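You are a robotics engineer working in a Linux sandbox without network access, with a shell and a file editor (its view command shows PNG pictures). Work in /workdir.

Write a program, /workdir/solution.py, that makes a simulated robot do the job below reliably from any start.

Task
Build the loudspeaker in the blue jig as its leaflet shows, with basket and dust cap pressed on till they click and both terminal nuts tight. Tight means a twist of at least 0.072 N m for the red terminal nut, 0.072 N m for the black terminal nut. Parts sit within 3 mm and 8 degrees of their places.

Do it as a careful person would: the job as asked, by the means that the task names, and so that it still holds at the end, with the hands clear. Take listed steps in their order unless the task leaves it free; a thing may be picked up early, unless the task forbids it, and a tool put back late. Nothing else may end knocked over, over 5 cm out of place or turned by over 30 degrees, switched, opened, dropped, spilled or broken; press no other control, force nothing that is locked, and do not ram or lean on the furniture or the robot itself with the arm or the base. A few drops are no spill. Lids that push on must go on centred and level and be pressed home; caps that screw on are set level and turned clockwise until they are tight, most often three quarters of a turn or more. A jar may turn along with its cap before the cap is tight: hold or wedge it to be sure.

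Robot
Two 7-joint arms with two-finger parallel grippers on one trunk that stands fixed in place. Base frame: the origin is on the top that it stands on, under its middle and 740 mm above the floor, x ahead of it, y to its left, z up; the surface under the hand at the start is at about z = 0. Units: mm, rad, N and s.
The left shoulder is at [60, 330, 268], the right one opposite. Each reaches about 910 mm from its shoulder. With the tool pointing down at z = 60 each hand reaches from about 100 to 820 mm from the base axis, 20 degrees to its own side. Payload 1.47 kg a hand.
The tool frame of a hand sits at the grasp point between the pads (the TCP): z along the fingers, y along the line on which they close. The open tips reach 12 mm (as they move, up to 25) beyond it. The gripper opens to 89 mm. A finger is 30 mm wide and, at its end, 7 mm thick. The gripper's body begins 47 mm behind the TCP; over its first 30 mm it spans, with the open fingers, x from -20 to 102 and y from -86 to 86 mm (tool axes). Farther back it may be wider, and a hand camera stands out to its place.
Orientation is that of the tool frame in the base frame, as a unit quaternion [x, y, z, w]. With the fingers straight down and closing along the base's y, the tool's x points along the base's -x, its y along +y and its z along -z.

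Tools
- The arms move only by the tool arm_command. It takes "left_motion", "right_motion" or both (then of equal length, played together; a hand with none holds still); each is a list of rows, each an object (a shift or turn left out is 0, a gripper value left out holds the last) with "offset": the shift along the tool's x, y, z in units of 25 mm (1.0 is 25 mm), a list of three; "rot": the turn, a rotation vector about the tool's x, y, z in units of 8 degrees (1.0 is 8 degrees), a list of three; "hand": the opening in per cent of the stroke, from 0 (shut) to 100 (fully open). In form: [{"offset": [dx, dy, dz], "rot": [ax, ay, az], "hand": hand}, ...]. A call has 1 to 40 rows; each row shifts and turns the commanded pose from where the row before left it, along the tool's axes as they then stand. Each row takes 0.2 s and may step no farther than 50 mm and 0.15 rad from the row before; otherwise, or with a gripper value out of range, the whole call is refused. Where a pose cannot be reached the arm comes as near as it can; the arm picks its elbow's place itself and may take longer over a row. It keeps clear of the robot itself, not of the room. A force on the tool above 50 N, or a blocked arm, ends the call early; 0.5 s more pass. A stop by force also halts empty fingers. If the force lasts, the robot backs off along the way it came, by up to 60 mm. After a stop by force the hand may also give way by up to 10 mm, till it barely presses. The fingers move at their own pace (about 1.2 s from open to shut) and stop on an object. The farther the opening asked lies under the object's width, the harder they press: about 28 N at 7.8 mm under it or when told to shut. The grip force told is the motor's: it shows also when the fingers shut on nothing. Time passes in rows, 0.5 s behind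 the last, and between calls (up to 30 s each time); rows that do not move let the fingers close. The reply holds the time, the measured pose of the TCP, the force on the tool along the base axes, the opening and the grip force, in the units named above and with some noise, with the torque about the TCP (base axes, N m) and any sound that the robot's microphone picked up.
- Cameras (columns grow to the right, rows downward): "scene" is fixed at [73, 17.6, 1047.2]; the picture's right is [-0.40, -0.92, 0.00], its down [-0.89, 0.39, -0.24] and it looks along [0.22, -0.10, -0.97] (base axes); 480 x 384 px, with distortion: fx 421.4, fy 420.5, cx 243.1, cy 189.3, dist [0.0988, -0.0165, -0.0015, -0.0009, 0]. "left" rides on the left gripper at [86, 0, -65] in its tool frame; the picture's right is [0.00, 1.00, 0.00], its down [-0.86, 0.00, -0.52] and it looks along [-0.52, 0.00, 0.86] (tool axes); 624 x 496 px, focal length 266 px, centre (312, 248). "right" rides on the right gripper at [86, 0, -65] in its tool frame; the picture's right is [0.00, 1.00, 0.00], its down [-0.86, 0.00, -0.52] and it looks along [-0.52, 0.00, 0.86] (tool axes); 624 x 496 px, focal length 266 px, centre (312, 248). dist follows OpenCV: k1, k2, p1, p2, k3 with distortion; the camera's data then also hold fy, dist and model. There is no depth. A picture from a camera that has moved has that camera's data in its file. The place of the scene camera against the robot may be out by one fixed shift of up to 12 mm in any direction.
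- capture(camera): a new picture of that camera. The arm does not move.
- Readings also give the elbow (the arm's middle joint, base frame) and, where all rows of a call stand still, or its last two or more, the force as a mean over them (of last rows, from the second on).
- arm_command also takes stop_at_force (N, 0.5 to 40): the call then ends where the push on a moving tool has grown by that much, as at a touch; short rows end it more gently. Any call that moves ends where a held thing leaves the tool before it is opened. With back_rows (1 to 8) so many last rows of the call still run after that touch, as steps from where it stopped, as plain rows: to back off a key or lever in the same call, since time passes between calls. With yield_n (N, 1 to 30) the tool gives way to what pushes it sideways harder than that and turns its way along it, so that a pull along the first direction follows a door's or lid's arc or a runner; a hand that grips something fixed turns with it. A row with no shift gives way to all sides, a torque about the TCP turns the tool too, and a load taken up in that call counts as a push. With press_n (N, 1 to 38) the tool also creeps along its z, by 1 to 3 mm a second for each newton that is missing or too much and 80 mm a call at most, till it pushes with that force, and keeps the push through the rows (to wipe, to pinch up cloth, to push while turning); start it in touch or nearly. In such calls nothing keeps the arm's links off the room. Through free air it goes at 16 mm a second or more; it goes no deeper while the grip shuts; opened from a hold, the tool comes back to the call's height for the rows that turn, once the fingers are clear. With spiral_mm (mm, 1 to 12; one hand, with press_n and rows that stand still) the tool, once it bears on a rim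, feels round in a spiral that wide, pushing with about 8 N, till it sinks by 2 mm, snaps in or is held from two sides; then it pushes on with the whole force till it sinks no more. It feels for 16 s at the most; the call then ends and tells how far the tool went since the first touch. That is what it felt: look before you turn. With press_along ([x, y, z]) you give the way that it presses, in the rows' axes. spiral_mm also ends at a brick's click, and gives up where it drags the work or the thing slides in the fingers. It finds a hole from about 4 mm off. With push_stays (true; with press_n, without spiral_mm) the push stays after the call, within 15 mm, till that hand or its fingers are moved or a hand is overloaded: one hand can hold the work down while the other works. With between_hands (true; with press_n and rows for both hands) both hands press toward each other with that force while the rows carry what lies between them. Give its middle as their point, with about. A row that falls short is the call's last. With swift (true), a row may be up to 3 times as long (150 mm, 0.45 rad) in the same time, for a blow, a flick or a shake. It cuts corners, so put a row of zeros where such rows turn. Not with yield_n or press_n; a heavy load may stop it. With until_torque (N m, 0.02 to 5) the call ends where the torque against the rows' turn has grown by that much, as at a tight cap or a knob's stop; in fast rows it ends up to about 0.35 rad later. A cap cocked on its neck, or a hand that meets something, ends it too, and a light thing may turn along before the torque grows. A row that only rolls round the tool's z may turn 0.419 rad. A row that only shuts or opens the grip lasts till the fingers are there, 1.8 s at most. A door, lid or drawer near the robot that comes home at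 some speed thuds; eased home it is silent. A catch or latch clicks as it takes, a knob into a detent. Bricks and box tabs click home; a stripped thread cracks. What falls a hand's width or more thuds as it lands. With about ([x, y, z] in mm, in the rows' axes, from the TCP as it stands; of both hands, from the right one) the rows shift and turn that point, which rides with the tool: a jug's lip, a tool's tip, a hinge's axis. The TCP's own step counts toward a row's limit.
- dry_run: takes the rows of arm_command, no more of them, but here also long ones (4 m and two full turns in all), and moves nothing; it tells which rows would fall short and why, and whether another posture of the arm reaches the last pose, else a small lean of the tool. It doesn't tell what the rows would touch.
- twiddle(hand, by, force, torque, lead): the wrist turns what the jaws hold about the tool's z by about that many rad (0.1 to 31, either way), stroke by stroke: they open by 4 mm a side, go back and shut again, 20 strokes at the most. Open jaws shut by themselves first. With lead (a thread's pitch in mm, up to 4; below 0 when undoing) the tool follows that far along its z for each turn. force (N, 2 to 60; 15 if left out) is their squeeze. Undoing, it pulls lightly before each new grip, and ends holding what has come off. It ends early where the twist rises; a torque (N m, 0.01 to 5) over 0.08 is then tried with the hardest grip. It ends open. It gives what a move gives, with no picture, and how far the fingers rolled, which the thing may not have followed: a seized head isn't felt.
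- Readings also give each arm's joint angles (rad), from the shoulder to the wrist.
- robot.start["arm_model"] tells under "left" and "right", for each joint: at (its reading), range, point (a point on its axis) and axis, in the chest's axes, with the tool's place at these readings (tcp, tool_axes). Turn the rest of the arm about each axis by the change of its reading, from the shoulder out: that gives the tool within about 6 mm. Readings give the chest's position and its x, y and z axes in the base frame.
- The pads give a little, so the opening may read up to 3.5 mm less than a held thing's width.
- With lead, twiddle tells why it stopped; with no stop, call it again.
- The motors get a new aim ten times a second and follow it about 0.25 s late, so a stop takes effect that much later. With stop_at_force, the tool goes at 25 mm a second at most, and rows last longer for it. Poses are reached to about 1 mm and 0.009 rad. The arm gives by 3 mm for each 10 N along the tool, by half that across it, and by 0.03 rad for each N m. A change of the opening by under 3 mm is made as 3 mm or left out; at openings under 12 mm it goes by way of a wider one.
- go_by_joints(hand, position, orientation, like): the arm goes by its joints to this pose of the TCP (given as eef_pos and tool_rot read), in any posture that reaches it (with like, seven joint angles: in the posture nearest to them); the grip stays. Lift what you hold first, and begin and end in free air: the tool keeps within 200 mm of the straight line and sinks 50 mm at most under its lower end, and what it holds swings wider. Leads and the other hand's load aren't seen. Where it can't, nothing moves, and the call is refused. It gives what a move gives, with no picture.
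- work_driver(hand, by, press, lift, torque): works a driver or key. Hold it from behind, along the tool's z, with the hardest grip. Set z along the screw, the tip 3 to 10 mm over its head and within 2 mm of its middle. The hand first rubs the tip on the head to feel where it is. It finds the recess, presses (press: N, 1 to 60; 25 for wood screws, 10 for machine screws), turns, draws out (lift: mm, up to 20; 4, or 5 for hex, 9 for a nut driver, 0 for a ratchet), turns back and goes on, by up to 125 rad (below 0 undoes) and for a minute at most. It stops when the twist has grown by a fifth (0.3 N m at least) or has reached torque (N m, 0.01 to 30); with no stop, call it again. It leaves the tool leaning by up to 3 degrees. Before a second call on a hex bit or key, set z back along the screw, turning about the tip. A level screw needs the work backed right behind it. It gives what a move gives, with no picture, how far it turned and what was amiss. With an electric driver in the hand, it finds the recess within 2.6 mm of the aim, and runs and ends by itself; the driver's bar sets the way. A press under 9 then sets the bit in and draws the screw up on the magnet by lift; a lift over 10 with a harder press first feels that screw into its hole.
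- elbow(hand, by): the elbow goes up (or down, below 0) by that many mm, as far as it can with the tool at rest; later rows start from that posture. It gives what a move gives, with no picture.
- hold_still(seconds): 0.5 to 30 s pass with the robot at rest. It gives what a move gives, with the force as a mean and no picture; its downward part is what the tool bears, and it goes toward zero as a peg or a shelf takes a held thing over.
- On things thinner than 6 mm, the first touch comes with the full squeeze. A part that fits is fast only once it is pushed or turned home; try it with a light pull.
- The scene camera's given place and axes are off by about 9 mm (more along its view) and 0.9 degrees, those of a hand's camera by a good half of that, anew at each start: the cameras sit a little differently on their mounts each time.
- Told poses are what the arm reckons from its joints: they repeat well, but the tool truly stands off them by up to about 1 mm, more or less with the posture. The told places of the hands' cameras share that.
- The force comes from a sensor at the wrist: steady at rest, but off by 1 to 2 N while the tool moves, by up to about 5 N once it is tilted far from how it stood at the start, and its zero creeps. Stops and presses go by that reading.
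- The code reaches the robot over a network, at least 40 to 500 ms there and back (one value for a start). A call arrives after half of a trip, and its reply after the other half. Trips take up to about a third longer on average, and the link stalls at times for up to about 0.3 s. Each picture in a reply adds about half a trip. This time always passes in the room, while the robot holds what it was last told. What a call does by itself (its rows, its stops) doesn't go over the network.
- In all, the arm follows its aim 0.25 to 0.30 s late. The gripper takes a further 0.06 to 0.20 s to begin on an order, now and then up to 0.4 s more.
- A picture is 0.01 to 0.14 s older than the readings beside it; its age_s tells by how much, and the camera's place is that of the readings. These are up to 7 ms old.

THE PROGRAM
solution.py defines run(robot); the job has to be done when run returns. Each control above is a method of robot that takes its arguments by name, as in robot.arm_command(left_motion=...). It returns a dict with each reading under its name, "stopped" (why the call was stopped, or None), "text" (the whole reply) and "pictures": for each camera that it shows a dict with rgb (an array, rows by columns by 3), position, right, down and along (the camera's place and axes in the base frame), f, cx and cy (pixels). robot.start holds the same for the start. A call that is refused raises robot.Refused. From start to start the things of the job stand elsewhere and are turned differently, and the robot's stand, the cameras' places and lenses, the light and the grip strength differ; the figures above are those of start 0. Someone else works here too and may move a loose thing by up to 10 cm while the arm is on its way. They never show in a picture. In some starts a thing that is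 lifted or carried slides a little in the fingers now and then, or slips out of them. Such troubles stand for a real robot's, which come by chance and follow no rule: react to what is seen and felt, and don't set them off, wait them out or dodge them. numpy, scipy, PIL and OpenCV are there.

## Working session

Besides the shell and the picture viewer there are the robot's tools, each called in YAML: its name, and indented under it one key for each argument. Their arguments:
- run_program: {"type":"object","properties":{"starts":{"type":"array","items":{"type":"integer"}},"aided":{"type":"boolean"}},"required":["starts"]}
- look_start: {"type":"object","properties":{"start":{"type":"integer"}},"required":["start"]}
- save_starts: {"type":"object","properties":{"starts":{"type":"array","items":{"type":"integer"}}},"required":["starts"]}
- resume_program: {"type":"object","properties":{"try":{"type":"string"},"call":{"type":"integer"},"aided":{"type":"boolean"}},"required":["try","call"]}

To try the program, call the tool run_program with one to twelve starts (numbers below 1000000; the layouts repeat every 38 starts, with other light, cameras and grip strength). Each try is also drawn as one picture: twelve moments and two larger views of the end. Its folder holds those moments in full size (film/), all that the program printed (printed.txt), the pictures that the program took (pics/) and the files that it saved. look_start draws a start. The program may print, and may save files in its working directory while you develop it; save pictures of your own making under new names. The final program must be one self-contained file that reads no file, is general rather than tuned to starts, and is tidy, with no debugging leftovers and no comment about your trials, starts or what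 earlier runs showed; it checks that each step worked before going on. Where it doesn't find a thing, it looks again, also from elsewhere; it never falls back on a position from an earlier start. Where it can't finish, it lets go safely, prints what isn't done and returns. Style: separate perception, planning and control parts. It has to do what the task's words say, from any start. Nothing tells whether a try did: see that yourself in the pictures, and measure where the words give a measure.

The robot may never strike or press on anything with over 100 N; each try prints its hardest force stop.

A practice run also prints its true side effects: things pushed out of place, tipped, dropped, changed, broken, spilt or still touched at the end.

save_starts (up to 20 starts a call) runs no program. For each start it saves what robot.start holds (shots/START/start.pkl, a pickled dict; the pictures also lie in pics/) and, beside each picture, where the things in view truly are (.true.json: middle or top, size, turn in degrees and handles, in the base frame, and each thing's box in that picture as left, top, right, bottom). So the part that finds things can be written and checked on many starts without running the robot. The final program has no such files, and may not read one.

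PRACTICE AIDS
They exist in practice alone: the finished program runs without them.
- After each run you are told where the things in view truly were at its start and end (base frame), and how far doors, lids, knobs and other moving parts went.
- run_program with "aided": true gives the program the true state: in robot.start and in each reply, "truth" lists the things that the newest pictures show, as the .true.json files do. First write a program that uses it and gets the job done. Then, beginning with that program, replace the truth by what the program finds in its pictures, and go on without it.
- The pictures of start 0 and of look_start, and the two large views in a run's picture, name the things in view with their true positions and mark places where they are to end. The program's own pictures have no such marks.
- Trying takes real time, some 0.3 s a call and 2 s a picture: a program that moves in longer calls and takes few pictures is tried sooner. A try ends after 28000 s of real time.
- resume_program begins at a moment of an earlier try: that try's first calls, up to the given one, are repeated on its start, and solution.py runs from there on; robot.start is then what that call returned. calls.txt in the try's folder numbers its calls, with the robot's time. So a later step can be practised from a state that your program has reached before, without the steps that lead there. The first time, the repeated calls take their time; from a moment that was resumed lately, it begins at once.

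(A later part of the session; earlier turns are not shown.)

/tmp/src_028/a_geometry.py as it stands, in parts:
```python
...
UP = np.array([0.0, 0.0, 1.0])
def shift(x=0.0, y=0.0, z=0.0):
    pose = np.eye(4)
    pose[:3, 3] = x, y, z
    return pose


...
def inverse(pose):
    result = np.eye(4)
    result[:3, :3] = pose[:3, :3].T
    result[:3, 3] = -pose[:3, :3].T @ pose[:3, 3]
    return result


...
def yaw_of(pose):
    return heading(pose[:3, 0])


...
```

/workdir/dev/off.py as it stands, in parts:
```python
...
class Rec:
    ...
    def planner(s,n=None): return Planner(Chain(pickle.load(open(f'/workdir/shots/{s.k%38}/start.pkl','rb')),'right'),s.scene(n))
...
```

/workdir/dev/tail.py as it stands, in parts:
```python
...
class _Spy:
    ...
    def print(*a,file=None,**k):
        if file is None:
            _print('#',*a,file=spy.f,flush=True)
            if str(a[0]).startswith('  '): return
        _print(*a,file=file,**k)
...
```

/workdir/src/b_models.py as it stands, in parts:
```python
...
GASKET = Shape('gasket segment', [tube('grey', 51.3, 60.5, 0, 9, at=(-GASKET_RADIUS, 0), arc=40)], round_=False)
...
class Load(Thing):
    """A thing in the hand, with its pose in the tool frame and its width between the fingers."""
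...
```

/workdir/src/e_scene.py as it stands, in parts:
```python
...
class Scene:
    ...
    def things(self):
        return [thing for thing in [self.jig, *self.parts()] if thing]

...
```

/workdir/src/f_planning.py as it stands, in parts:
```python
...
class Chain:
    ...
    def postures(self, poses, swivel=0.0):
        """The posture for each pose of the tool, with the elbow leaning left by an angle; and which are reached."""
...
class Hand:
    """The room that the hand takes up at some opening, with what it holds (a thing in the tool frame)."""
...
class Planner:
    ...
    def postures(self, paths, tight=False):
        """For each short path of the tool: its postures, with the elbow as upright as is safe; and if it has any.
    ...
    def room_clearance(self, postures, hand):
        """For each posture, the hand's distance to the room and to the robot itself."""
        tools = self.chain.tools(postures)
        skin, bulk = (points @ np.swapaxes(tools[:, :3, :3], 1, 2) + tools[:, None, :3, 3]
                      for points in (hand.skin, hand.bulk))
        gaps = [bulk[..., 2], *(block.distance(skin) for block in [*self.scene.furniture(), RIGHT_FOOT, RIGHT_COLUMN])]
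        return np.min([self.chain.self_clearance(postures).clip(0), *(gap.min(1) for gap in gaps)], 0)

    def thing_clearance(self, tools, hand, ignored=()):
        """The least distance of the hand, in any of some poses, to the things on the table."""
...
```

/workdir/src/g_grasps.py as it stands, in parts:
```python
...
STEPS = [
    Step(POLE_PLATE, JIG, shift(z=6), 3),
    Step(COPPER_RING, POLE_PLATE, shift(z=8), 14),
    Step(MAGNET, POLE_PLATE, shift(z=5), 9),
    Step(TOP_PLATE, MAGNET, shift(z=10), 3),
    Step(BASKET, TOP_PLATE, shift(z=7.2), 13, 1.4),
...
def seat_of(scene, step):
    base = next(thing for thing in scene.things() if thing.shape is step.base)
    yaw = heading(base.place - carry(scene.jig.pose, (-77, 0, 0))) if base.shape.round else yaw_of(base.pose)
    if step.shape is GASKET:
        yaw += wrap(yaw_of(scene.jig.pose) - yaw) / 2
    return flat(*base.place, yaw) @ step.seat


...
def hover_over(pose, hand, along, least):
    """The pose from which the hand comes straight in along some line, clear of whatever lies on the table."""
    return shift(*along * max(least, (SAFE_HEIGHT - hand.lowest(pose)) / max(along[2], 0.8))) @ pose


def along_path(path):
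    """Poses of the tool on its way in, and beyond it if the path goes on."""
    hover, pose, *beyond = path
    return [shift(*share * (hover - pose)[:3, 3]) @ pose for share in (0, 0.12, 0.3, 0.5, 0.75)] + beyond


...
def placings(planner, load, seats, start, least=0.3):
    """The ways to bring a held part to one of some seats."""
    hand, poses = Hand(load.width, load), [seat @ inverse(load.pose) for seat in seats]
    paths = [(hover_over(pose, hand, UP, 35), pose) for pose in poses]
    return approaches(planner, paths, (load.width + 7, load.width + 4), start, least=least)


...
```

```bash
cd /workdir && cat src/g_*.py src/h_*.py
```

```text
# ======================================================================================
# Planning: the steps of the leaflet, grasps and places
# ======================================================================================

ALL_ROUND = [turn(z=yaw) for yaw in range(0, 360, 15)]
EITHER_WAY = [turn(z=90), turn(z=-90)]
PITCHES = (-62, 42)
ROOM_MARGIN, TIGHT_MARGIN = 4.0, -0.5


@dataclass
class Grip:
    """How a part is held: across its width, along the y of one of some spots.

    The fingertips stand at a height on it; if they have to, as high as `highest` or as low as `lowest`.
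    """
    width: float
    height: float
    highest: float
    lowest: float = 1.0
    spots: list = field(default_factory=lambda: ALL_ROUND)
    offset: float = 0.0

    def holds(self, thing, lean, offsets):
        """Yields tool poses that lean against a thing's faces, and how far within the pads' edges it then lies."""
        ground = thing.lowest + 1
        for spot in self.spots:
            quarter = min((0, 90, 180, -90), key=lambda pitch: (thing.pose @ spot @ tool_pose(UP, 0, pitch))[2, 2])
            quarter = quarter if tilt_of(thing.pose @ spot) > 55 else 0
            level = min(self.highest, thing.shape.height / 2) if quarter else self.highest
            for pitch, offset in itertools.product({lean, -lean}, offsets):
                pad = spot @ tool_pose(level * UP, 0, quarter + pitch) @ shift(offset if pitch < 0 else -offset)
                corners = carry(pad, grid((-15, 15), (-self.width / 2 - 10, self.width / 2 + 10), [0]))
                down = -(thing.pose @ pad)[2, 2]
                depths = [(carry(thing.pose, corners)[:, 2].min() - ground) / max(down, 0.1), 7]
                if not quarter:
                    depths.append((corners[:, 2].min() - (self.lowest if lean else self.height)) / -pad[2, 2])
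                if min(depths) > -0.01 and down > 0.5:
                    yield thing.pose @ pad @ shift(z=min(depths) - tip_reach(self.width)), min(*depths, 15 - abs(offset))


GASKET_ENDS = [along_arc(32 * side) @ shift(-0.2, 8.2 * side) for side in (1, -1)]
GASKET_SPOTS = [spot @ way for spot in (shift(-1.1), *GASKET_ENDS) for way in EITHER_WAY]
COIL_SPOTS = [spot @ shift(z=24) @ turn(x=180) for spot in ALL_ROUND]
RIM_SPOTS = [turn(z=side) @ shift(54.8) @ way for side in (90, -90, 0) for way in EITHER_WAY]

# A part is fitted with its first grip. Any other only serves to get it out of a tight place.
GRIPS = {
    POLE_PLATE: [Grip(18, 10, 16, 9.5)],
    COPPER_RING: [Grip(26, 1, 3.4)],
    MAGNET: [Grip(58, 2.5, 8.5)],
    TOP_PLATE: [Grip(54, 2.8, 4.6)],
    BASKET: [Grip(18.5, 30, 35, 30, RIM_SPOTS)],
    **{shape: [Grip(15, 1.5, 5.7, offset=5)] for shape in COLLARS.values()},
    **{shape: [Grip(20.5, 6.5, 9.4)] for shape in NUTS.values()},
    SPIDER: [Grip(28, 3, 5.5, 3)],
    CONE: [Grip(22, 37, 40, 36), Grip(22, 12, 16, 3, COIL_SPOTS)],
    DUST_CAP: [Grip(30, 2, 4)],
    GASKET: [Grip(10.5, 3.7, 6.4, spots=GASKET_SPOTS), Grip(77.8, 2, 6.4, spots=[shift(-9.5), flat(-9.5, 0, 0, 180)])],
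}

# For the parts that click: the opening at which the fingertips bear on them, and the height at which they do.
PRESS_SPOTS = {BASKET: (33.0, 12.0), DUST_CAP: (0.0, 14.0)}


@dataclass(eq=False)
class Step:
    """A part goes to a seat in the frame of its base.

    Above the seat by `mouth`, it meets what guides it; above it by `proud`, it is let go or has to be driven home.
    """
    shape: Shape
    base: Shape
    seat: np.ndarray
    mouth: float
    proud: float = 0.0

    @property
    def rest(self):
        """How far above its seat the part stays when it is let go."""
        return 0.0 if self.shape in COLLARS.values() else self.proud

    @property
    def central(self):
        return not self.seat[:2, 3].any()


STEPS = [
    Step(POLE_PLATE, JIG, shift(z=6), 3),
    Step(COPPER_RING, POLE_PLATE, shift(z=8), 14),
    Step(MAGNET, POLE_PLATE, shift(z=5), 9),
    Step(TOP_PLATE, MAGNET, shift(z=10), 3),
    Step(BASKET, TOP_PLATE, shift(z=7.2), 13, 1.4),
    *(Step(COLLARS[paint], BASKET, shift(*STUDS[paint], 38.7), 19, 9) for paint in ('black', 'red')),
    *(Step(NUTS[paint], BASKET, shift(*STUDS[paint], 46.7), 11, 4.4) for paint in ('red', 'black')),
    Step(SPIDER, BASKET, shift(z=12.2), 3),
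    Step(CONE, SPIDER, shift(z=-17.2), 24),
    Step(DUST_CAP, CONE, shift(z=37.3), 6, 1.0),
    *(Step(GASKET, BASKET, turn(z=side) @ shift(GASKET_RADIUS, 0, 40.2), 5) for side in (180, 90, 0, 270)),
]


def seat_of(scene, step):
    base = next(thing for thing in scene.things() if thing.shape is step.base)
    yaw = heading(base.place - carry(scene.jig.pose, (-77, 0, 0))) if base.shape.round else yaw_of(base.pose)
    if step.shape is GASKET:
        yaw += wrap(yaw_of(scene.jig.pose) - yaw) / 2
    return flat(*base.place, yaw) @ step.seat


def open_seats(scene, shape):
    """The poses in which a part would rest if it fell into its place now."""
    steps = itertools.takewhile(lambda step: step.shape is shape, [step for step in STEPS if step not in scene.built])
    return [shift(z=step.rest) @ seat_of(scene, step) for step in steps]


def sits(thing, seat):
    """Whether a thing is on a seat."""
    twist = 0 if thing.shape.round else abs(wrap(yaw_of(thing.pose) - yaw_of(seat)))
    return (apart(shift(*thing.middle), seat) < 2.3 and twist < 4 and tilt_of(thing.pose) < 7
            and -2.5 < thing.place[2] - seat[2, 3] < 1.5 and thing.highest - thing.shape.height - seat[2, 3] < 2.4)


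@dataclass
class Approach:
    """A path that leads straight in, from a pose in free air to the pose where the fingers do their work."""
    path: tuple
    posture: np.ndarray
    opening: float
    merit: float
    width: float = 0.0
    square: bool = False

    @property
    def hover(self):
        return self.path[0]

    @property
    def pose(self):
        return self.path[1]


def hover_over(pose, hand, along, least):
    """The pose from which the hand comes straight in along some line, clear of whatever lies on the table."""
    return shift(*along * max(least, (SAFE_HEIGHT - hand.lowest(pose)) / max(along[2], 0.8))) @ pose


def along_path(path):
    """Poses of the tool on its way in, and beyond it if the path goes on."""
    hover, pose, *beyond = path
    return [shift(*share * (hover - pose)[:3, 3]) @ pose for share in (0, 0.12, 0.3, 0.5, 0.75)] + beyond


def approaches(planner, paths, openings, start, ignored=(), least=2.0, merits=itertools.repeat(0), tight=False):
    """Those of some paths that are clear at one of some openings, the best first.

    The hand keeps at least `least` from the things on the table, and a margin from the room unless the place is tight.
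    """
    found, hands = [], [Hand(opening) for opening in openings]
    for path, postures, reached, merit in zip(paths, *planner.postures(paths, tight), merits) if paths else ():
        for hand in hands if reached else ():
            room = planner.room_clearance(postures, hand).min() - (TIGHT_MARGIN if tight else ROOM_MARGIN)
            gap = min(room, planner.thing_clearance(along_path(path), hand, ignored) - least) if room > 0 else room
            if gap > 0:
                merit += (4 * np.log(min(gap, 18) + 1) + hand.opening / 2 - 4 * planner.chain.cramped(postures).any()
                          - length((postures[0] - start) * JOINT_COSTS))
                found.append(Approach(path, postures[0], hand.opening, merit))
                break
    return sorted(found, key=lambda approach: -approach.merit)


def pitch_for(hold):
    """The pitch of the hand at which a part that sits so in the fingers is upright."""
    return heading(-hold[[2, 0], 2])


def grasps(planner, thing, start, ignored=()):
    """Yields the ways to take a thing: square to it, then leaning more and more, and last those with little room.

    A thing that lies upside down on the table is taken with a strong lean, so that the hand can turn it over.
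    """
    grips, tilt, on_table = GRIPS[thing.shape], tilt_of(thing.pose), thing.lowest < 4
    tiers = [(0, [grips[0].offset]), (0, (9, -9)), *((lean, (12, 8, 2, -5)) for lean in (8, 16, 25, 34, 42, 50))]
    tiers = [(*tier, False) for tier in (tiers[::-1] if tilt > 130 and on_table else tiers)]
    tiers += [(lean, (14, 11, 6, 0, -6, -11), True) for lean in (12, 20, 29, 38, 46, 56)]
    for (lean, offsets, tight), grip in itertools.product(tiers, grips):
        hand, paths, merits = Hand(grip.width), [], []
        for pose, within in [hold for hold in grip.holds(thing, lean, offsets) if not hand.cuts(hold[0], thing)]:
            hold = inverse(pose) @ thing.pose
            paths.append((hover_over(pose, hand, -pose[:3, 2], 40), pose))
            merits.append(2 * min(within, 4) - max(hold[0, 3], -3 * hold[0, 3]) / 6
                          - abs(pitch_for(hold) - np.clip(pitch_for(hold), *PITCHES)) / 3)
        openings = min(grip.width + 13, FULL_OPENING), grip.width + (5 if tight else 7)
        for grasp in approaches(planner, paths, openings, start, [thing, *ignored], 2.0 * on_table, merits, tight):
            grasp.width, grasp.square = grip.width, grip is grips[0] and not lean and tilt <= 55
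            grasp.lean = lean  # DEV
            if Hand(grasp.opening).cuts(grasp.pose, thing):
                grasp.opening = openings[-1]
            yield grasp


def blockers(planner, ways, movable):
    """The fewest of some movable things that have to go before one of some ways is clear."""
    def in_the_way(way):
        tools, hand, things = along_path(way.path), Hand(way.opening), planner.scene.things()
        return [other for other in movable if planner.thing_clearance(tools, hand, set(things) - {other}) < 2.5]

    return min(map(in_the_way, itertools.islice(ways, 12)), key=len, default=[])


def pulls(scene, thing):
    """Shifts that take a thing out of a tight place, the best first."""
    skin = thing.skin()[::9]
    taken = cKDTree(np.vstack([other.skin() for other in scene.things() if other is not thing]))

    def freedom(pull):
        swept = skin + np.linspace(pull / 5, pull, 9)[:, None]
        gaps = [block.distance(skin + pull + height * UP).min() for block in scene.furniture() for height in (0, 70)]
        gaps += [RIGHT_COLUMN.distance(skin + pull).mean() - 80, length(thing.place + pull - scene.jig.place) - 40]
        barred = min(block.distance(swept).min() for block in [*scene.furniture(), RIGHT_FOOT]) < -2
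        return min(*gaps, 70) - length(pull) / 8 - 35 * (taken.query(swept)[0].min() < 4) - 200 * barred

    shifts = [reach * toward(side) for reach, side in grid((50, 85, 125), range(0, 360, 30))]
    return sorted(shifts, key=freedom, reverse=True)[:12]


def hooks(thing, pull):
    """Yields poses that put an edge of the shut fingers just behind a thing, each with how well it will lead it."""
    skin, fingers, ahead = thing.skin()[::3], finger_boxes(0)[:4], unit(pull)
    level = max(thing.highest - 4.5, thing.lowest + 1.5)
    skews, sides = ((0, 20, -20, 180), [0]) if thing.shape.round else (range(-90, 91, 30), (0, 25, -25))
    backs = np.arange(0, thing.shape.radius + 20)[:, None] * ahead
    for lean, skew, spin, side in grid((20, 34, 47), skews, range(0, 360, 90), sides):
        pose = turn(z=heading(pull) + skew) @ turn(y=lean) @ tool_pose((0, 0, 0), spin)
        tips = carry(pose, grid((-15, 15), (-7, 7), [tip_reach(0)]))
        edge = tips[np.argsort(tips[:, 2])[:2]].mean(0)
        pose = shift(*np.r_[skin.mean(0)[:2], level] + side * np.cross(UP, ahead) - edge) @ pose
        gaps = np.min([box.distance(carry(inverse(pose), skin + backs[:, None])) for box in fingers], (0, 2))
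        if gaps.min() < 0 < gaps[-1] - 2:
            yield shift(*-backs[np.flatnonzero(gaps < 2)[-1] + 1]) @ pose, -abs(skew) / 20 - abs(side) / 8 - lean / 8


def drags(planner, thing, start, ignored=()):
    """Yields the ways to draw a thing out of a tight place with the fingertips."""
    hand = Hand(0)
    for pull in pulls(planner.scene, thing):
        paths, merits = [], []
        for pose, merit in hooks(thing, pull):
            hover = hover_over(pose, hand, -pose[:3, 2], 40)
            paths.append((hover, *(shift(*pull * part / 4) @ pose for part in range(5)), shift(*pull) @ hover))
            merits.append(merit)
        yield from approaches(planner, paths, [0], start, [thing, *ignored], 1.0, merits, tight=True)


def placings(planner, load, seats, start, least=0.3):
    """The ways to bring a held part to one of some seats."""
    hand, poses = Hand(load.width, load), [seat @ inverse(load.pose) for seat in seats]
    paths = [(hover_over(pose, hand, UP, 35), pose) for pose in poses]
    return approaches(planner, paths, (load.width + 7, load.width + 4), start, least=least)


def settings_down(planner, load, spots, start):
    """Yields the ways to set a held part down on one of some spots, as nearly upright as the hand can turn it."""
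    needed, stances = pitch_for(load.pose), [np.eye(4)]
    for pitch in np.sign(needed) * np.arange(min(abs(needed) - 5, 62), 25, -10):
        tool = tool_pose((0, 0, 0), 0, pitch)
        tool[:3, 3] = np.r_[-carry(tool, load.middle)[:2], 0.5 - Hand(load.width, load).lowest(tool)]
        stances.append(tool @ load.pose)
    for stance, spot in itertools.product(stances[int(abs(needed) > 62):], spots):
        yield from placings(planner, load, [shift(*spot) @ spin @ stance for spin in ALL_ROUND], start, 4)


def reaches_down(planner, tips, yaws, opening, start, ignored=(), least=2.0):
    """The ways to bring the empty hand's fingertips straight down to a point, at one of some yaws."""
    hand, poses = Hand(opening), [tool_pose(tips + tip_reach(opening) * UP, yaw) for yaw in yaws]
    paths = [(hover_over(pose, hand, UP, 20), pose) for pose in poses]
    return approaches(planner, paths, [opening], start, ignored, least)


def free_spots(scene, shape, near, shunned=()):
    """Places on the table where a part may lie within easy reach and away from some others, the best first."""
    low, high = scene.area()
    spots = grid(np.arange(low[0] + 80, high[0], 12), np.arange(low[1] + 90, high[1] - 40 - shape.radius, 12), [3])
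    reach = length(spots[:, :2] - RIGHT_COLUMN.at)
    spots = spots[(reach > 265) & (reach < 620)]
    taken = cKDTree(np.vstack([thing.skin()[::5, :2] for thing in scene.things()]))
    gaps = [taken.query(spots[:, :2])[0], length(spots - scene.jig.place) - 85]
    gaps += [block.distance(spots) - 25 for block in scene.furniture()]
    shunned = [*shunned, *(thing.middle for thing in scene.loose if thing.shape in TALL)]
    gaps += [length((spots - place)[:, :2]) - 90 for place in shunned]
    gaps = np.min(gaps, 0) - shape.radius
    merits = np.minimum(gaps, 40 if shape in TALL else 25) - length(spots - near) / 40
    chosen = []
    for spot in spots[np.argsort(-merits)][gaps[np.argsort(-merits)] > 3]:
        if all(length(spot - other) > 40 for other in chosen):
            chosen.append(spot)
            yield spot * [1, 1, 0]


# ======================================================================================
# Control: the arm
# ======================================================================================

TOUCH = 5.0


class Trouble(Exception):
    """A step did not go as planned."""


class NoWay(Trouble):
    """The arm cannot get to a pose."""


class Arm:
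    """One arm and its camera. Its poses are given as the camera's pictures reckon them.

    `aim` is the pose last asked for, and `entry` is where the hand's last journey through free air ended.
    """

    def __init__(self, robot, side, scene):
        self.robot, self.side, self.reply = robot, side, robot.start
        self.planner = Planner(Chain(robot.start, side), scene)
        self.camera = Camera(robot.start['pictures'][side])
        self.bias, self.heard = np.zeros(3), ''
        self.aim = self.entry = self.pose

    def reading(self, name):
        return np.array(self.reply[f'{self.side}_{name}'], float)

    @property
    def pose(self):
        pose = shift(*self.reading('eef_pos') + self.bias)
        pose[:3, :3] = Rotation.from_quat(self.reading('tool_rot')).as_matrix()
        return pose

    @property
    def posture(self):
        return self.reading('joint angles')

    @property
    def opening(self):
        return float(self.reading('width'))

    @property
    def hand(self):
        return Hand(self.opening, self.planner.scene.load)

    def view_in(self, reply):
        return View(reply['pictures'][self.side], self.camera, self.opening)

    def look(self):
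        """Takes a picture once the arm has come to rest."""
        self.play([{}], self.aim)
        view = self.view_in(self.robot.capture(camera=self.side))
        change = (view.tool - self.pose)[:3, 3]
        self.bias, self.aim = self.bias + change, shift(*change) @ self.aim
        return view

    def order(self, control, aim, **arguments):
        """Calls a control that leads to an aim (None if it is not known). Gives the reason if it was stopped."""
        try:
            self.reply = control(**arguments)
        except self.robot.Refused as refusal:
            raise NoWay(f'a move was refused: {refusal}') from None
        self.heard += str(self.reply.get('heard', ''))
        self.aim = self.pose if aim is None or self.reply['stopped'] else aim
        return self.reply['stopped']

    def play(self, rows, aim=None, **options):
        return self.order(self.robot.arm_command, aim, **{f'{self.side}_motion': rows}, **options)

    def line(self, pose, stride=30.0, opening=None, **options):
        """Goes straight to a pose. Gives the reason if it was stopped."""
        start, step = self.aim, step_between(self.aim, pose)
        count = min(int(max(length(step[:3]) / stride, length(step[3:]) / 7)) + 1, 40)
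        axes = [nudged(start, step * row / count)[:3, :3] for row in range(count)]
        rows = [{'offset': (step[:3] @ turned / count / 25).tolist(), 'rot': (step[3:] @ turned / count / 8).tolist()}
                for turned in axes]
        if opening:
            rows[0]['hand'] = 100 * opening / FULL_OPENING
        stopped = self.play(rows, pose, **options)
        if stopped and "on the row's line" in stopped:
            way = unit(step[:3])
            self.aim = shift(*way * (way @ (self.pose - pose)[:3, 3])) @ pose
        return stopped

    def glide(self, pose, stride=30.0, **options):
        """Goes straight to a pose, where nothing should be in the way."""
        for _ in range(2):
            stopped = self.line(pose, stride, **options)
            if stopped and (self.planner.scene.load or 'left the tool' not in stopped):
                raise Trouble(stopped.split(';')[0])
            if length((self.pose - pose)[:3, 3]) < 3:
                return
            self.aim = self.pose
        raise Trouble('the hand fell short')

    def rise(self, least=0.0):
        """Lifts the hand, with what it holds, clear of whatever lies on the table."""
        self.glide(hover_over(self.aim, self.hand, UP, least), 15)

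    def back_out(self):
        """Takes the hand back the way that it came in."""
        self.glide(shift(*(self.entry - self.aim)[:3, 3]) @ self.aim, 15)
        self.rise()

    def set_opening(self, opening):
        return self.play([{'hand': float(np.clip(100 * opening / FULL_OPENING, 0, 100))}], self.aim)

    def swing(self, pose, posture):
        stopped = self.order(self.robot.go_by_joints, pose, hand=self.side, position=(pose[:3, 3] - self.bias).tolist(),
                             orientation=Rotation.from_matrix(pose[:3, :3]).as_quat().tolist(), like=posture.tolist())
        self.entry = self.aim
        if stopped:
            raise Trouble(stopped.split(';')[0])

    def travel(self, pose, posture=None):
        """Goes to a pose in free air, around whatever is in the way."""
        if posture is None:
            postures, found = self.planner.postures([[pose]])
            if not found[0]:
                raise NoWay('a pose is out of reach')
            posture = postures[0, 0]
        stop = None
        for attempt in range(3):
            route = self.planner.route(self.posture, posture, self.hand, barred=stop)
            if not route:
                break
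            with contextlib.suppress(NoWay):
                for stop in route:
                    self.swing(pose if stop is route[-1] else self.planner.chain.tools(stop[None])[0], stop)
                return
            if attempt == 1:
                self.glide(self.planner.sidestep(self.posture, self.hand) @ self.aim)
        raise NoWay('there is no clear way for the arm')
```

```bash
cd /workdir && cat src/f_*.py; cat dev/off.py dev/tail.py dev/x1.py
```

```text
# ======================================================================================
# Planning: postures and routes that keep clear
# ======================================================================================

SAFE_HEIGHT = 88.0
JOINT_COSTS = np.array([1, 2, 1, 1, 1, 1, 0.25])


class Chain:
    """The kinematics of one arm. A posture is a row of seven joint angles."""

    # Balls that cover the right arm, with all joints at zero: link, x, y, z from the shoulder, radius.
    BALLS = np.array([(0, 0, 0, 0, 55), (1, 0, 75, 0, 58), (1, 0, 80, 55, 52), (1, 0, 65, 115, 52),
                      (1, 0, 5, 160, 55), (2, 10, 0, 230, 52), (2, 52, 15, 293, 60), (3, 52, -68, 293, 62),
                      (3, 25, -85, 345, 48), (3, -5, -75, 400, 50), (3, -25, -10, 440, 55), (4, -25, 0, 510, 48),
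                      (4, -25, -50, 570, 48), (4, -25, -50, 635, 52), (5, -25, 0, 635, 52),
                      (5, -101, 0, 640, 54), (5, -101, 0, 700, 44)], float)
    # Balls for the room that the robot keeps between its shoulder and its wrist and hand.
    GUARDS = np.array([(0, -6, -3, -228, 72), (0, -1, 1, -184, 67), (0, -1, 2, -109, 62), (0, 11, -3, -74, 52),
                       (0, 8, -14, 5, 56), (1, -4, 59, 14, 71), (1, -1, 74, 44, 59), (1, 0, 65, 115, 52),
                       (4, -18, -2, 512, 57), (4, -19, -33, 567, 45), (4, -25, -48, 634, 52), (5, -27, -2, 646, 57),
                       (5, -101, 0, 640, 54), (6, -99, -6, 742, 45), (6, -102, -12, 788, 46), (6, -100, 19, 783, 40),
                       (6, -102, -46, 829, 25), (6, -102, 50, 836, 21), (6, -193, 1, 802, 24), (6, -68, 2, 777, 35),
                       (6, -102, -15, 899, 23), (6, -103, 22, 866, 25), (6, -100, 10, 899, 25)], float)

    def __init__(self, start, side):
        model, chest = start['arm_model'][side], np.array(start['chest position'])
        self.axes, self.points = unit(np.array(model['axis'])), model['point'] + chest
        self.read_at = np.array(model['at'])
        self.low, self.high = np.array(model['range']).T + [[0.03], [-0.03]]
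        self.twists = np.zeros((7, 4, 4))
        self.twists[:, :3, :3] = np.cross(np.eye(3), self.axes[:, None])
        self.twists[:, :3, 3] = np.cross(self.points, self.axes)
        self.tool = shift(*model['tcp'] + chest)
        self.tool[:3, :3] = Rotation.from_matrix(np.transpose(model['tool_axes'])).as_matrix()
        self.shoulder = self.points[0]
        self.from_zero = np.linalg.inv(self.links(np.zeros((1, 7)))[0]) @ shift(*self.shoulder)

    def links(self, postures):
        """For each posture, how each link has moved from where the arm's model was read."""
        angles = (postures - self.read_at)[..., None, None]
        links = np.eye(4) + np.sin(angles) * self.twists + (1 - np.cos(angles)) * (self.twists @ self.twists)
        for joint in range(1, 7):
            links[:, joint] = links[:, joint - 1] @ links[:, joint]
        return links

    def tools(self, postures):
        return self.links(postures)[:, 6] @ self.tool

    def balls(self, postures, table):
        """For each posture, where the balls of a table are."""
        links = (self.links(postures) @ self.from_zero)[:, table[:, 0].astype(int)]
        return np.einsum('nbij,bj->nbi', links[..., :3, :3], table[:, 1:4]) + links[..., :3, 3]

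    def self_clearance(self, postures):
        """For each posture, how much nearer to itself the arm would go."""
        balls, radii, outer = self.balls(postures, self.GUARDS), self.GUARDS[:, 4], self.GUARDS[:, 0] > 1
        gaps = length(balls[:, outer, None] - balls[:, None, ~outer]) - radii[~outer]
        to_column = Post(self.shoulder[:2], 58, self.shoulder[2]).distance(balls[:, outer])
        return (np.minimum(gaps.min(2), to_column) - radii[outer]).min(1)

    def cramped(self, postures):
        """For each posture, whether a joint is near the end of its range."""
        return np.minimum(postures - self.low, self.high - postures).min(1) < 0.13

    def postures(self, poses, swivel=0.0):
        """The posture for each pose of the tool, with the elbow leaning left by an angle; and which are reached."""
        x, y = (poses[:, :2, 3] - 250 * poses[:, :2, 2] - self.shoulder[:2]).T
        postures = np.tile([0.0, 0.0, 0.0, 2.0, 0.0, 1.0, 0.0], (len(poses), 1))
        postures[:, 0] = np.arctan2(y, x) * self.axes[0, 2]
        rolled = np.swapaxes(self.tools(postures), 1, 2)[:, :3, :3] @ poses[:, :3, :3]
        postures[:, 6] = np.arctan2(rolled[:, 1, 0], rolled[:, 0, 0]) * self.axes[0, 2]
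        return self.follow(postures, poses, [0] * 8 + [swivel] * 18, 0.3)

    def follow(self, postures, poses, swivels=(None,) * 18, stride=0.12):
        """Leads postures to poses of the tool, stride by stride. Gives the postures and which poses are reached.

        Where no swivel is asked of the elbow, the joints turn as little as they can, as they do on a straight move.
        """
        for swivel in swivels:
            links = self.links(postures)
            tools, turns = links[:, 6] @ self.tool, links[..., :3, :3]
            axes, points = (np.einsum('njab,jb->nja', turns, vectors) for vectors in (self.axes, self.points))
            errors = np.c_[(poses - tools)[:, :3, 3] / 300,
                           Rotation.from_matrix(poses[:, :3, :3] @ np.swapaxes(tools[:, :3, :3], 1, 2)).as_rotvec()]
            slopes = np.dstack([np.cross(axes, tools[:, None, :3, 3] - points - links[..., :3, 3]) / 300, axes])
            if swivel is not None:
                errors = np.c_[errors, -np.sin(np.radians(swivel)) - axes[:, 3, 2]]
                slopes = np.dstack([slopes, np.cross(axes, axes[:, 3:4])[..., 2] * (np.arange(7) < 3)])
            steps = np.linalg.solve(slopes @ np.swapaxes(slopes, 1, 2) + 1e-3 * np.eye(7), slopes @ errors[..., None])
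            postures = postures + steps[..., 0] / np.maximum(np.abs(steps).max(1) / stride, 1)
        postures = np.radians(wrap(np.degrees(postures)))
        return postures, (np.abs(errors) < 3e-3).all(1) & ((postures > self.low) & (postures < self.high)).all(1)


class Hand:
    """The room that the hand takes up at some opening, with what it holds (a thing in the tool frame)."""

    def __init__(self, opening, load=None):
        self.opening, self.boxes = opening, hand_boxes(opening)
        self.bulk = np.vstack([box.skin(100.0) for box in self.boxes[4:]])
        self.skin = np.vstack([box.skin(16.0) for box in self.boxes])
        if load:
            self.boxes.append(Box('', *load.shape.bounds, load.pose))
            self.skin = np.vstack([self.skin, load.skin()[::9]])

    def lowest(self, pose):
        return carry(pose, self.skin)[:, 2].min()

    def cuts(self, pose, thing):
        """Whether the hand, at a pose, takes up some of the room of a thing."""
        skin = carry(inverse(pose), thing.skin())
        return min(box.distance(skin).min() for box in self.boxes) < -1


class Planner:
    """Tells how clear of the scene the arm is, and finds its routes."""

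    SWIVELS = (0, 15, 30, 45, 60, -20)
    LINK_MARGIN = 10.0
    TRAVEL_MARGIN = 18.0
    LONGEST_SWING = 0.9

    def __init__(self, chain, scene):
        self.chain, self.scene = chain, scene

    def link_clearance(self, postures):
        """For each posture, by how much the arm's links keep their distance from the room and from each other."""
        balls, radii = self.chain.balls(postures, Chain.BALLS), Chain.BALLS[:, 4] + self.LINK_MARGIN
        gaps = [(block.distance(balls) - radii).min(1) for block in self.scene.furniture()]
        return np.min([*gaps, self.chain.self_clearance(postures)], 0)

    def postures(self, paths, tight=False):
        """For each short path of the tool: its postures, with the elbow as upright as is safe; and if it has any.

        In a tight place the links give up most of their margin.
        """
        paths = np.asarray(paths)
        chosen, gaps = np.zeros(paths.shape[:2] + (7,)), np.zeros(len(paths))
        for swivel in self.SWIVELS:
            open_ = np.flatnonzero(gaps < 20)
            if len(open_):
                stages = [self.chain.postures(paths[open_, 0], swivel)]
                for poses in np.swapaxes(paths[open_, 1:], 0, 1):
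                    stages.append(self.chain.follow(stages[-1][0], poses))
                gap = np.min([(self.link_clearance(postures) + 0.9 * self.LINK_MARGIN * tight) * reached
                              for postures, reached in stages], 0)
                better = gap > 1.1 * gaps[open_]
                chosen[open_[better]] = np.stack([postures for postures, _ in stages], 1)[better]
                gaps[open_[better]] = gap[better]
        return chosen, gaps > 0

    def room_clearance(self, postures, hand):
        """For each posture, the hand's distance to the room and to the robot itself."""
        tools = self.chain.tools(postures)
        skin, bulk = (points @ np.swapaxes(tools[:, :3, :3], 1, 2) + tools[:, None, :3, 3]
                      for points in (hand.skin, hand.bulk))
        gaps = [bulk[..., 2], *(block.distance(skin) for block in [*self.scene.furniture(), RIGHT_FOOT, RIGHT_COLUMN])]
        return np.min([self.chain.self_clearance(postures).clip(0), *(gap.min(1) for gap in gaps)], 0)

    def thing_clearance(self, tools, hand, ignored=()):
        """The least distance of the hand, in any of some poses, to the things on the table."""
        least = 100.0
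        for thing in self.scene.things():
            for tool in tools if thing not in ignored else ():
                back, size = inverse(tool), np.hypot(thing.shape.radius, thing.shape.height / 2)
                middle = carry(back, thing.middle)
                if length(middle) < size + 200:
                    boxes = [box for box in hand.boxes if box.distance(middle) - size < min(least, 25)]
                    skin = carry(back @ thing.pose, thing.shape.skin) if boxes else None
                    least = min([least] + [box.distance(skin).min() for box in boxes])
        return least

    def clearance(self, postures, hand, ignored=()):
        return min(self.room_clearance(postures, hand).min(),
                   self.thing_clearance(self.chain.tools(postures), hand, ignored))

    def route(self, start, goal, hand, barred=None):
        """The postures to pass on a clear way from one posture to another, not starting with a barred one; or None."""
        stops = [start, goal]
        for end in self.chain.tools(np.array(stops)):
            inward = (self.chain.shoulder + [290, 70, 0] - end[:3, 3]) * [1, 1, 0]
            postures, found = self.postures([[shift(*share * inward + rise * UP) @ end]
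                                             for share in (0, 0.3, 1) for rise in (35, 90, 170)])
            stops += list(postures[found, 0])
        stops = np.array(stops)
        margins = np.full(len(stops), self.TRAVEL_MARGIN)
        margins[:2] = np.minimum(margins[:2], [self.clearance(stops[[end]], hand) - 1.5 for end in (0, 1)])
        slack = min(self.link_clearance(stops[:2]).min() - 3, -2)
        places = self.chain.tools(stops)[:, :3, 3]
        costs = length(places[:, None] - places) + 60 * length(stops[:, None] - stops) + 80
        if barred is not None:
            costs[0] *= [length(self.swings(start, stop)[0] - barred) > 0.05 for stop in stops]
        passed = set()
        while True:
            before, path = dijkstra(costs, indices=0, return_predecessors=True)[1], [1]
            if before[1] < 0:
                return None
            while path[0] != 0:
                path.insert(0, before[path[0]])
            legs = list(zip(path, path[1:]))
            for a, b in [leg for leg in legs if leg not in passed]:
                swept = np.linspace(stops[a], stops[b], int(costs[a, b] / 14))
                if self.link_clearance(swept).min() < slack or self.clearance(swept, hand) < margins[[a, b]].min():
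                    costs[a, b] = 0
                    break
                passed.add((a, b))
            else:
                return [posture for a, b in legs for posture in self.swings(stops[a], stops[b])]

    def sidestep(self, posture, hand):
        """A short straight shift that gives the arm the most room."""
        shifts = np.array([shift(*step) for step in grid((0, 25, -25), (0, 25, -25), (0, 25))])
        ends, reached = self.chain.follow(np.tile(posture, (len(shifts), 1)), shifts @ self.chain.tools(posture[None]))
        gaps = np.minimum(self.link_clearance(ends), [3 * self.clearance(end[None], hand) for end in ends])
        return shifts[np.where(reached, gaps, -np.inf).argmax()]

    def swings(self, start, end):
        return np.linspace(start, end, int(np.abs(end - start)[:6].max() / self.LONGEST_SWING) + 2)[1:]


def survey_poses(planner, camera, area, views, count, start):
    """Poses from which the camera adds most to what some views show of an area, in a handy order."""
    scene, (low, high) = planner.scene, area
    spots = grid(spaced(low[0], high[0], 25), spaced(low[1], high[1], 25), [5])
    places = grid(spaced(max(low[0] - 90, 40), high[0] + 60, 90), spaced(low[1] - 60, high[1] - 40, 90), [190, 300])
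    poses = np.array([tool_pose(place, yaw) for place in places for yaw in range(15, 360, 60)])
    postures, found = planner.postures(poses[:, None])
    found[found] = planner.room_clearance(postures[found, 0], Hand(FULL_OPENING)) > 25
    poses, postures = poses[found], postures[found, 0]

    def rays_from(sight):
        """The lines of sight to the spots, and how well each spot is seen."""
        nearness = np.clip(2.6 - length(spots - sight.eye) / 240, 0, 1)
        return unit(spots - sight.eye), scene.in_sight(sight, spots) * nearness

    rays, quality = map(np.array, zip(*[rays_from(Sight(pose, camera, FULL_OPENING)) for pose in poses]))
    wanted, sights, chosen = np.ones(len(spots)), list(views), []
    for _ in range(count):
        for known_rays, known in map(rays_from, sights):
            wanted *= 1 - 0.7 * known
            quality *= 1 - known * np.clip(0.95 - length(rays - known_rays) / 0.5, 0, 1)
        chosen.append((quality @ wanted).argmax())
        sights = [Sight(poses[chosen[-1]], camera, FULL_OPENING)]
    while chosen:
        nearest = chosen.pop(length((postures[chosen] - start) * JOINT_COSTS).argmin())
        start = postures[nearest]
        yield poses[nearest]


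def aimed_at(camera, point, yaw, pitch, distance):
    """The pose of the tool at which the camera has a point before it, at some distance."""
    pose = tool_pose((0, 0, 0), yaw, pitch)
    return shift(*point - carry(pose @ camera.mount, distance * unit(np.array([0, -0.1, 1])))) @ pose


def low_viewpoints(planner, camera, thing, hand):
    """Poses all round a thing from which the camera sees under what stands on it."""
    poses = np.array([aimed_at(camera, thing.place, yaw, 25, 280) for yaw in range(0, 360, 45)])
    postures, found = planner.postures(poses[:, None])
    return [pose for pose, posture in zip(poses[found], postures[found]) if planner.clearance(posture, hand) > 15]


def viewpoints(planner, camera, thing, hand, eyes, start):
    """Yields poses for a close look at a thing, from another side than some eyes have."""
    sides = grid(range(0, 360, 30), (0, -20, 20), (175, 215, 290))
    poses = np.array([aimed_at(camera, thing.middle, *side) for side in sides])
    postures, found = planner.postures(poses[:, None])
    lines = (poses @ camera.mount)[:, :3, 3] - thing.middle
    costs = length(lines) / 60 + length((postures[:, 0] - start) * JOINT_COSTS) + 4 * length(poses[:, :2, 2])
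    costs += 3 * planner.chain.cramped(postures[:, 0])
    for eye in eyes:
        costs += 12 * np.maximum(0.7 - length(unit(lines) - unit(eye - thing.middle)), 0)
    points, others = thing.skin()[::len(thing.shape.skin) // 16], planner.scene.around(thing)
    for index in [index for index in np.argsort(costs) if found[index]]:
        sight = Sight(poses[index], camera, hand.opening)
        if (hand.lowest(poses[index]) > SAFE_HEIGHT - 10 and planner.scene.in_sight(sight, points).mean() > 0.7
                and (thing not in planner.scene.loose or unhidden(sight, points, others).mean() > 0.6)
                and planner.clearance(postures[index], hand) > 12):
            yield poses[index]


import glob,pickle,json,time,sys,os
exec(''.join(open(f).read() for f in sorted(glob.glob('/workdir/src/*.py'))))
np.set_printoptions(precision=2,suppress=True,linewidth=170)
def draw(view,thing,others=(),size=300,pad=10,label=''):
    o=Outline.of(thing,view,others);uv=view.project(carry(thing.pose,o.points));al=view.project(thing.skin())
    lo=np.clip(al.min(0)-pad,0,[600,470]).astype(int);hi=np.clip(al.max(0)+pad,lo+16,[624,496]).astype(int)
    z=min(size/(hi-lo));im=cv2.resize(view.rgb[lo[1]:hi[1],lo[0]:hi[0],::-1],None,fx=z,fy=z,interpolation=cv2.INTER_CUBIC)
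    im=(255*(im/255.)**.75).astype(np.uint8)
    for q,w in zip(uv,o.weights): cv2.circle(im,tuple(((q-lo+.5)*z).astype(int)),1 if w==1 and size>250 else 0,(0,255,0) if w==1 else (255,0,255),-1)
    im=im[::-1,::-1].copy();cv2.putText(im,label,(2,12),0,.42,(0,255,255),1);return im
def tile(ims,n,name='/workdir/v/a.jpg'):
    h=max(i.shape[0] for i in ims);w=max(i.shape[1] for i in ims)
    o=np.zeros((h*((len(ims)+n-1)//n),w*n,3),np.uint8)
    for k,i in enumerate(ims): o[k//n*h:k//n*h+i.shape[0],k%n*w:k%n*w+i.shape[1]]=i
    cv2.imwrite(name,o,[1,90])
NAMES={'pole plate':POLE_PLATE,'copper ring':COPPER_RING,'ring magnet':MAGNET,'top plate':TOP_PLATE,'speaker basket':BASKET,'red terminal collar':COLLARS['red'],'black terminal collar':COLLARS['black'],'red terminal nut':NUTS['red'],'black terminal nut':NUTS['black'],'yellow spider':SPIDER,'speaker cone':CONE,'dust cap':DUST_CAP,'gasket segment':GASKET,'cone stand':CONE_STAND,'loudspeaker leaflet':LEAFLET}
def true_thing(t):
    sh=NAMES.get(t['name'])
    if sh is None: return None
    x,y,z=t['centre'];P=flat(x,y,t['foot_top_z'][0] if not t['tilt'] else 0,t['yaw']+90)
    P=P@shift({BASKET:13,GASKET:6,LEAFLET:-96.5}.get(sh,0));th=Thing(sh,P);th.tilt=t['tilt'];return th
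def truth_of(k):
    T={}
    for c in ('scene','right','left'):
        for t in json.load(open(f'/workdir/shots/{k%38}/pics/000_{c}.true.json'))['things']: T[(t['name'],tuple(t['centre']))]=t
    return list(T.values())
def load(d):
    S=pickle.load(open(d+'/shots.pkl','rb'));cam=Camera(S[0]);V=[View(s,cam,s['w']) for s in S];T={}
    for s,v in zip(S,V):
        v.tag=s['tag']
        for t in s.get('truth') or []: T[(t['name'],tuple(t['centre']))]=t
    for t in truth_of(int(d.split('start')[-1])): T[(t['name'],tuple(t['centre']))]=t
    return V,cam,list(T.values())
DS=sorted(glob.glob('/workdir/runs/011_*'))+['/workdir/runs/010_start3','/workdir/runs/010_start25']
def loadc(d):
    V,cam,T=load(d);sc=Scene();cam.mount,jp=pickle.load(open('/workdir/dev/cal.pkl','rb'))[d];sc.jig=Thing(JIG,jp);sc.wall=jp[1,3]-360
    th=[x for x in map(true_thing,T) if x];return V,cam,th,sc
SH={s.name:s for s in STOCK+[JIG,LEAFLET]}
class Rec:
    def __init__(s,d):
        s.d=d=sorted(glob.glob(f'/workdir/runs/{d}'))[-1];s.__dict__.update(pickle.load(open(d+'/rec.pkl','rb')));s.last=s.states[max(s.states)]
        s.cam=Camera(s.shots[0]);s.cam.mount=s.last['mount'];s.cam.table_hue=s.last['hue'];s.c={};s.k=int(d.split('start')[-1].split('_')[0])
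    def v(s,i):
        if i not in s.c: p=s.shots[i];s.c[i]=View(dict(p,rgb=cv2.imdecode(p['rgb'],1)),s.cam,p['w']);s.c[i].index=i
        return s.c[i]
    def V(s,r): return [s.v(i) for i in r]
    def scene(s,n=None):
        st=s.states[n] if n is not None else s.last;T=lambda t:t and Thing(SH[t[0]],t[1]);c=Scene()
        c.wall,c.jig,c.leaflet,c.loose,c.built=st['wall'],T(st['jig']),T(st['leaflet']),[T(t) for t in st['loose']],{k:T(t) for k,t in zip(STEPS,st['built']) if t};return c
    def planner(s,n=None): return Planner(Chain(pickle.load(open(f'/workdir/shots/{s.k%38}/start.pkl','rb')),'right'),s.scene(n))
    def show(s,sel=lambda tag,name:True,n=6,size=300,pad=14):
        tile([draw(s.v(i),Thing(SH[name],pose),[Thing(SH[a],b) for a,b in o],size,pad,f'{i} {tag} {name}') for tag,name,pose,vs,m,o in s.notes if sel(tag,name) for i in vs],n)
    def pics(s,r,n=4,f=.6):
        ims=[cv2.resize(s.v(i).rgb[::-1,::-1,::-1],None,fx=f,fy=f,interpolation=cv2.INTER_AREA) for i in r]
        for i,im in zip(r,ims): cv2.putText(im,str(i),(2,14),0,.5,(0,255,255),1)
        tile(ims,n)
def layout(k):
    T=truth_of(k);th=[x for x in map(true_thing,T) if x];sc=Scene()
    L=[t for t in T if t['name']=='loudspeaker leaflet']
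    if not L: return None,None
    x,y,_=L[0]['centre'];sc.jig=Thing(JIG,flat(x-254,y));sc.wall=y-360
    sc.leaflet=[t for t in th if t.shape is LEAFLET][0];sc.loose=[t for t in th if t.shape is not LEAFLET]
    return sc,Planner(Chain(pickle.load(open(f'/workdir/shots/{k%38}/start.pkl','rb')),'right'),sc)
def NOTE(*a): pass
JIGS=pickle.load(open('/workdir/dev/jigs.pkl','rb'))
def layout(k):
    T=truth_of(k);th=[x for x in map(true_thing,T) if x];sc=Scene();x,y=np.ravel(JIGS[k])[:2]
    sc.jig=Thing(JIG,flat(x,y));sc.wall=y-360
    L=[t for t in th if t.shape is LEAFLET];sc.leaflet=L[0] if L else Thing(LEAFLET,shift(x+157,y));sc.loose=[t for t in th if t.shape is not LEAFLET]
    return sc,Planner(Chain(pickle.load(open(f'/workdir/shots/{k%38}/start.pkl','rb')),'right'),sc)


# ---- development wrapper
import pickle as _pk, time as _time, traceback as _tb
np.set_printoptions(suppress=True, linewidth=200)
_S=[];_N=[];_B=[]
def NOTE(tag,thing,views,others=()): _N.append((tag,thing.shape.name,thing.pose.copy(),[v.index for v in views],views[0].camera.mount.copy() if views else None,[(o.shape.name,o.pose.copy()) for o in others]))
_vi=Arm.view_in
def _view_in(self,reply):
    v=_vi(self,reply);p=dict(reply['pictures'][self.side],w=self.opening,tag='',truth=reply.get('truth'),call=self.robot.n);p['rgb']=cv2.imencode('.png',v.rgb)[1];v.index=len(_S);_S.append(p);return v
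Arm.view_in=_view_in
_bi=Builder.__init__
def _init(self,robot): _bi(self,robot);_B.append(self)
Builder.__init__=_init
def _state(b):
    T=lambda t:t and (t.shape.name,t.pose.copy());s=b.scene
    return dict(wall=s.wall,jig=T(s.jig),leaflet=T(s.leaflet),loose=[T(t) for t in s.loose],built=[T(s.built.get(k)) for k in STEPS],load=T(b.scene.load),mount=b.camera.mount,hue=b.camera.table_hue,bias=b.arm.bias,over=b.overreach,q=b.arm.posture)
def restore(b,st):
    SH={s.name:s for s in STOCK+[JIG,LEAFLET]};T=lambda t:t and Thing(SH[t[0]],t[1]);s=b.scene
    s.wall,s.jig,s.leaflet,s.loose,s.built=st['wall'],T(st['jig']),T(st['leaflet']),[T(t) for t in st['loose']],{k:T(t) for k,t in zip(STEPS,st['built']) if t}
    b.scene.load=st['load'] and Load(SH[st['load'][0]],st['load'][1],GRIPS[SH[st['load'][0]]][0].width);b.camera.mount=st['mount'];b.camera.table_hue=st['hue'];b.arm.bias=st['bias'];b.overreach=st['over']
class _Spy:
    def __init__(s,r): s.r=r;s.start=r.start;s.Refused=r.Refused;s.n=0;s.f=open('log.txt','w');s.states={}
    def __getattr__(s,name):
        def call(**k):
            if _B: s.states[s.n]=_state(_B[-1])
            a={x:(y if not x.endswith('motion') else (len(y),{p:np.round(q,3).tolist() for p,q in y[0].items()})) for x,y in k.items() if x not in('orientation',)}
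            a={x:(np.round(y,2).tolist() if x in('position','like') else y) for x,y in a.items()}
            try: r=getattr(s.r,name)(**k)
            except s.Refused as e: print('REFUSED',name,a,e,file=s.f,flush=True);print('  REFUSED',name,e);raise
            s.n+=1;extra=[l for l in r['text'].split('\n') if not re.match(r'(left_|right_|chest|t:|picture)',l)]
            print(s.n,name,a,'->',*[r.get(x) for x in('t','right_eef_pos','right_contact_force','right_torque','right_width','right_finger_force','right_joint angles')],extra,file=s.f,flush=True) if name!='capture' else print(s.n,'capture',len(_S),file=s.f)
            return r
        return call
_run=run;_print=print
def run(robot):
    global print
    spy=_Spy(robot)
    def print(*a,file=None,**k):
        if file is None:
            _print('#',*a,file=spy.f,flush=True)
            if str(a[0]).startswith('  '): return
        _print(*a,file=file,**k)
    try: (globals().get('experiment') or _run)(spy)
    finally:
        _pk.dump(dict(shots=_S,notes=_N,states=spy.states),open('rec.pkl','wb'));_print('cpu',round(_time.process_time()))
def resume(robot,run,n=None):
    b=Builder.__new__(Builder);R=_pk.load(open(f'/workdir/runs/{run}/rec.pkl','rb'))
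    if 'right' not in robot.start.get('pictures',{}) or 'arm_model' not in robot.start:
        print('  start keys',list(robot.start));s0=_pk.load(open(f"/workdir/shots/{int(run.split('start')[1].split('_')[0])%38}/start.pkl",'rb'));robot.start={**s0,**robot.start,'pictures':{'right':R['shots'][0]}}
    b.__init__(robot);restore(b,R['states'][n or max(R['states'])]);b.arm.aim=b.arm.pose;return b
```

```bash
cd /workdir && cat > /tmp/g.py <<'E'
exec(open('/workdir/dev/off.py').read())
for run in ('031_start83','031_start84','031_start85'):
    R=Rec(run)
    ns=[n for n,s in R.states.items() if s['load'] and s['load'][0]=='gasket segment']
    # last state of first lift
    seen=0;prev=None
    for n in ns:
        if n-1 in ns and n-2 in ns and n-3 in ns and n-4 not in ns:
            st=R.states[n];pl=R.planner(n);sc=pl.scene
            step=[s for s in STEPS if s not in sc.built][0]
            ld=Load(GASKET,st['load'][1],10.5)
            seat=shift(z=1.5)@seat_of(sc,step)
            pose=seat@inverse(ld.pose);hand=Hand(10.5,ld);path=(hover_over(pose,hand,UP,35),pose)
            P,ok=pl.postures([path])
            out=[]
            for op in (17.5,14.5):
                h=Hand(op);out.append({t.shape.name:round(pl.thing_clearance(along_path(path),h,set(sc.things())-{t}),1) for t in sc.things() if pl.thing_clearance(along_path(path),h,set(sc.things())-{t})<3})
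            print(run,n,ld.pose[:3,3],round(yaw_of(ld.pose)),ok,pl.room_clearance(P[0],Hand(14.5)),out,len(placings(pl,ld,[seat],st['q'],-0.5)))
            seen+=1
            if seen>2:break
E
python3 /tmp/g.py; ./pr 031_start83 200 | grep -n -m1 -B3 -A12 -e '--- gasket'; grep -c REFUSED runs/031_start8[34]/log.txt
```

```text
031_start83 690 [-12.87  -0.    13.42] -180 [ True] [21.39  9.59] [{'basket': np.float64(-1.2), 'cone': np.float64(-3.0)}, {'basket': np.float64(-2.6), 'cone': np.float64(-2.7)}] 0
031_start83 717 [39.    7.64 24.11] -58 [ True] [70.05 67.09] [{'basket': np.float64(-0.0), 'cone': np.float64(-2.4)}, {'basket': np.float64(-1.5), 'cone': np.float64(-2.4)}] 0
031_start83 743 [38.06  8.29 23.66] -58 [ True] [69.41 66.6 ] [{'basket': np.float64(0.5), 'cone': np.float64(-2.6)}, {'basket': np.float64(-1.0), 'cone': np.float64(-2.6)}] 0
031_start84 717 [37.92 -7.67 25.17] 59 [ True] [105.97  88.88] [{'basket': np.float64(0.2), 'cone': np.float64(-1.4)}, {'basket': np.float64(-1.2), 'cone': np.float64(-1.3)}] 0
031_start84 738 [38.41 -7.95 25.34] 58 [ True] [105.58  88.03] [{'basket': np.float64(0.2), 'cone': np.float64(-1.0)}, {'basket': np.float64(-0.9), 'cone': np.float64(-1.0)}] 0
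031_start84 759 [37.89 -7.59 25.48] 59 [ True] [106.19  89.06] [{'basket': np.float64(0.2), 'cone': np.float64(-1.1)}, {'basket': np.float64(-1.0), 'cone': np.float64(-1.1)}] 0
031_start85 604 [38.15 -8.29 27.5 ] 58 [ True] [109.84 107.18] [{'basket': np.float64(1.2), 'cone': np.float64(1.1)}, {'basket': np.float64(1.1), 'cone': np.float64(1.1)}] 1
031_start85 651 [-0.28 -1.34 28.09] -90 [ True] [136.81 107.78] [{'basket': np.float64(1.7), 'cone': np.float64(1.7)}, {'basket': np.float64(1.7), 'cone': np.float64(1.7)}] 1
031_start85 695 [15.73 -8.46 46.46] 62 [ True] [68.72 82.89] [{'basket': np.float64(1.2), 'cone': np.float64(-0.6)}, {'basket': np.float64(0.2), 'cone': np.float64(-0.6)}] 0
168-press [-0.1 -0.4 -3.8] [0.3 0 0.3] 0.0 snap
169-basket [1.6 0 28.1 0 0.1 -0.6] 0.83
170-built dust cap [-0.8 0.1 -0.6 -0.3 2.2 0] 0.66 True
171:--- gasket segment 1120.0 650
172-found gasket segment [357 -372 0] 0 0.78
173-found gasket segment [52 -458 0.] 0 0.69
174-locate gasket segment [-0.5 0 -0.4 0 0 0.1] [210.1 -262.3 -0.4] 0.76
175-down gasket segment lean 16 77.8 78.4 False [0.2 0.1 0.4 -0.1 0.1 0.2]
176-grip [-0.2 0 -0.1 0.1 0 -0.3] 0.64
177-load 78.4 [-0.2 -0.1 0] 0.2
178-aside [188 -103 16.] 0 [-0.8 0 60.1 -0.2 0.3 -0.1]
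179-Trouble: the fingers do not hold the gasket segment.
180-found gasket segment [185 -116 0] 0 0.64
181---- gasket segment 1200.6 705
182-locate gasket segment [0.1 -0.5 -0.1 0 0 0.2] [428.6 -315.8 -0.1] 0.64
183-down gasket segment lean 0 10.5 10.0 True [0.4 -0.5 0.3 0.2 0 -0.1]
runs/031_start83/log.txt:0
runs/031_start84/log.txt:6
```

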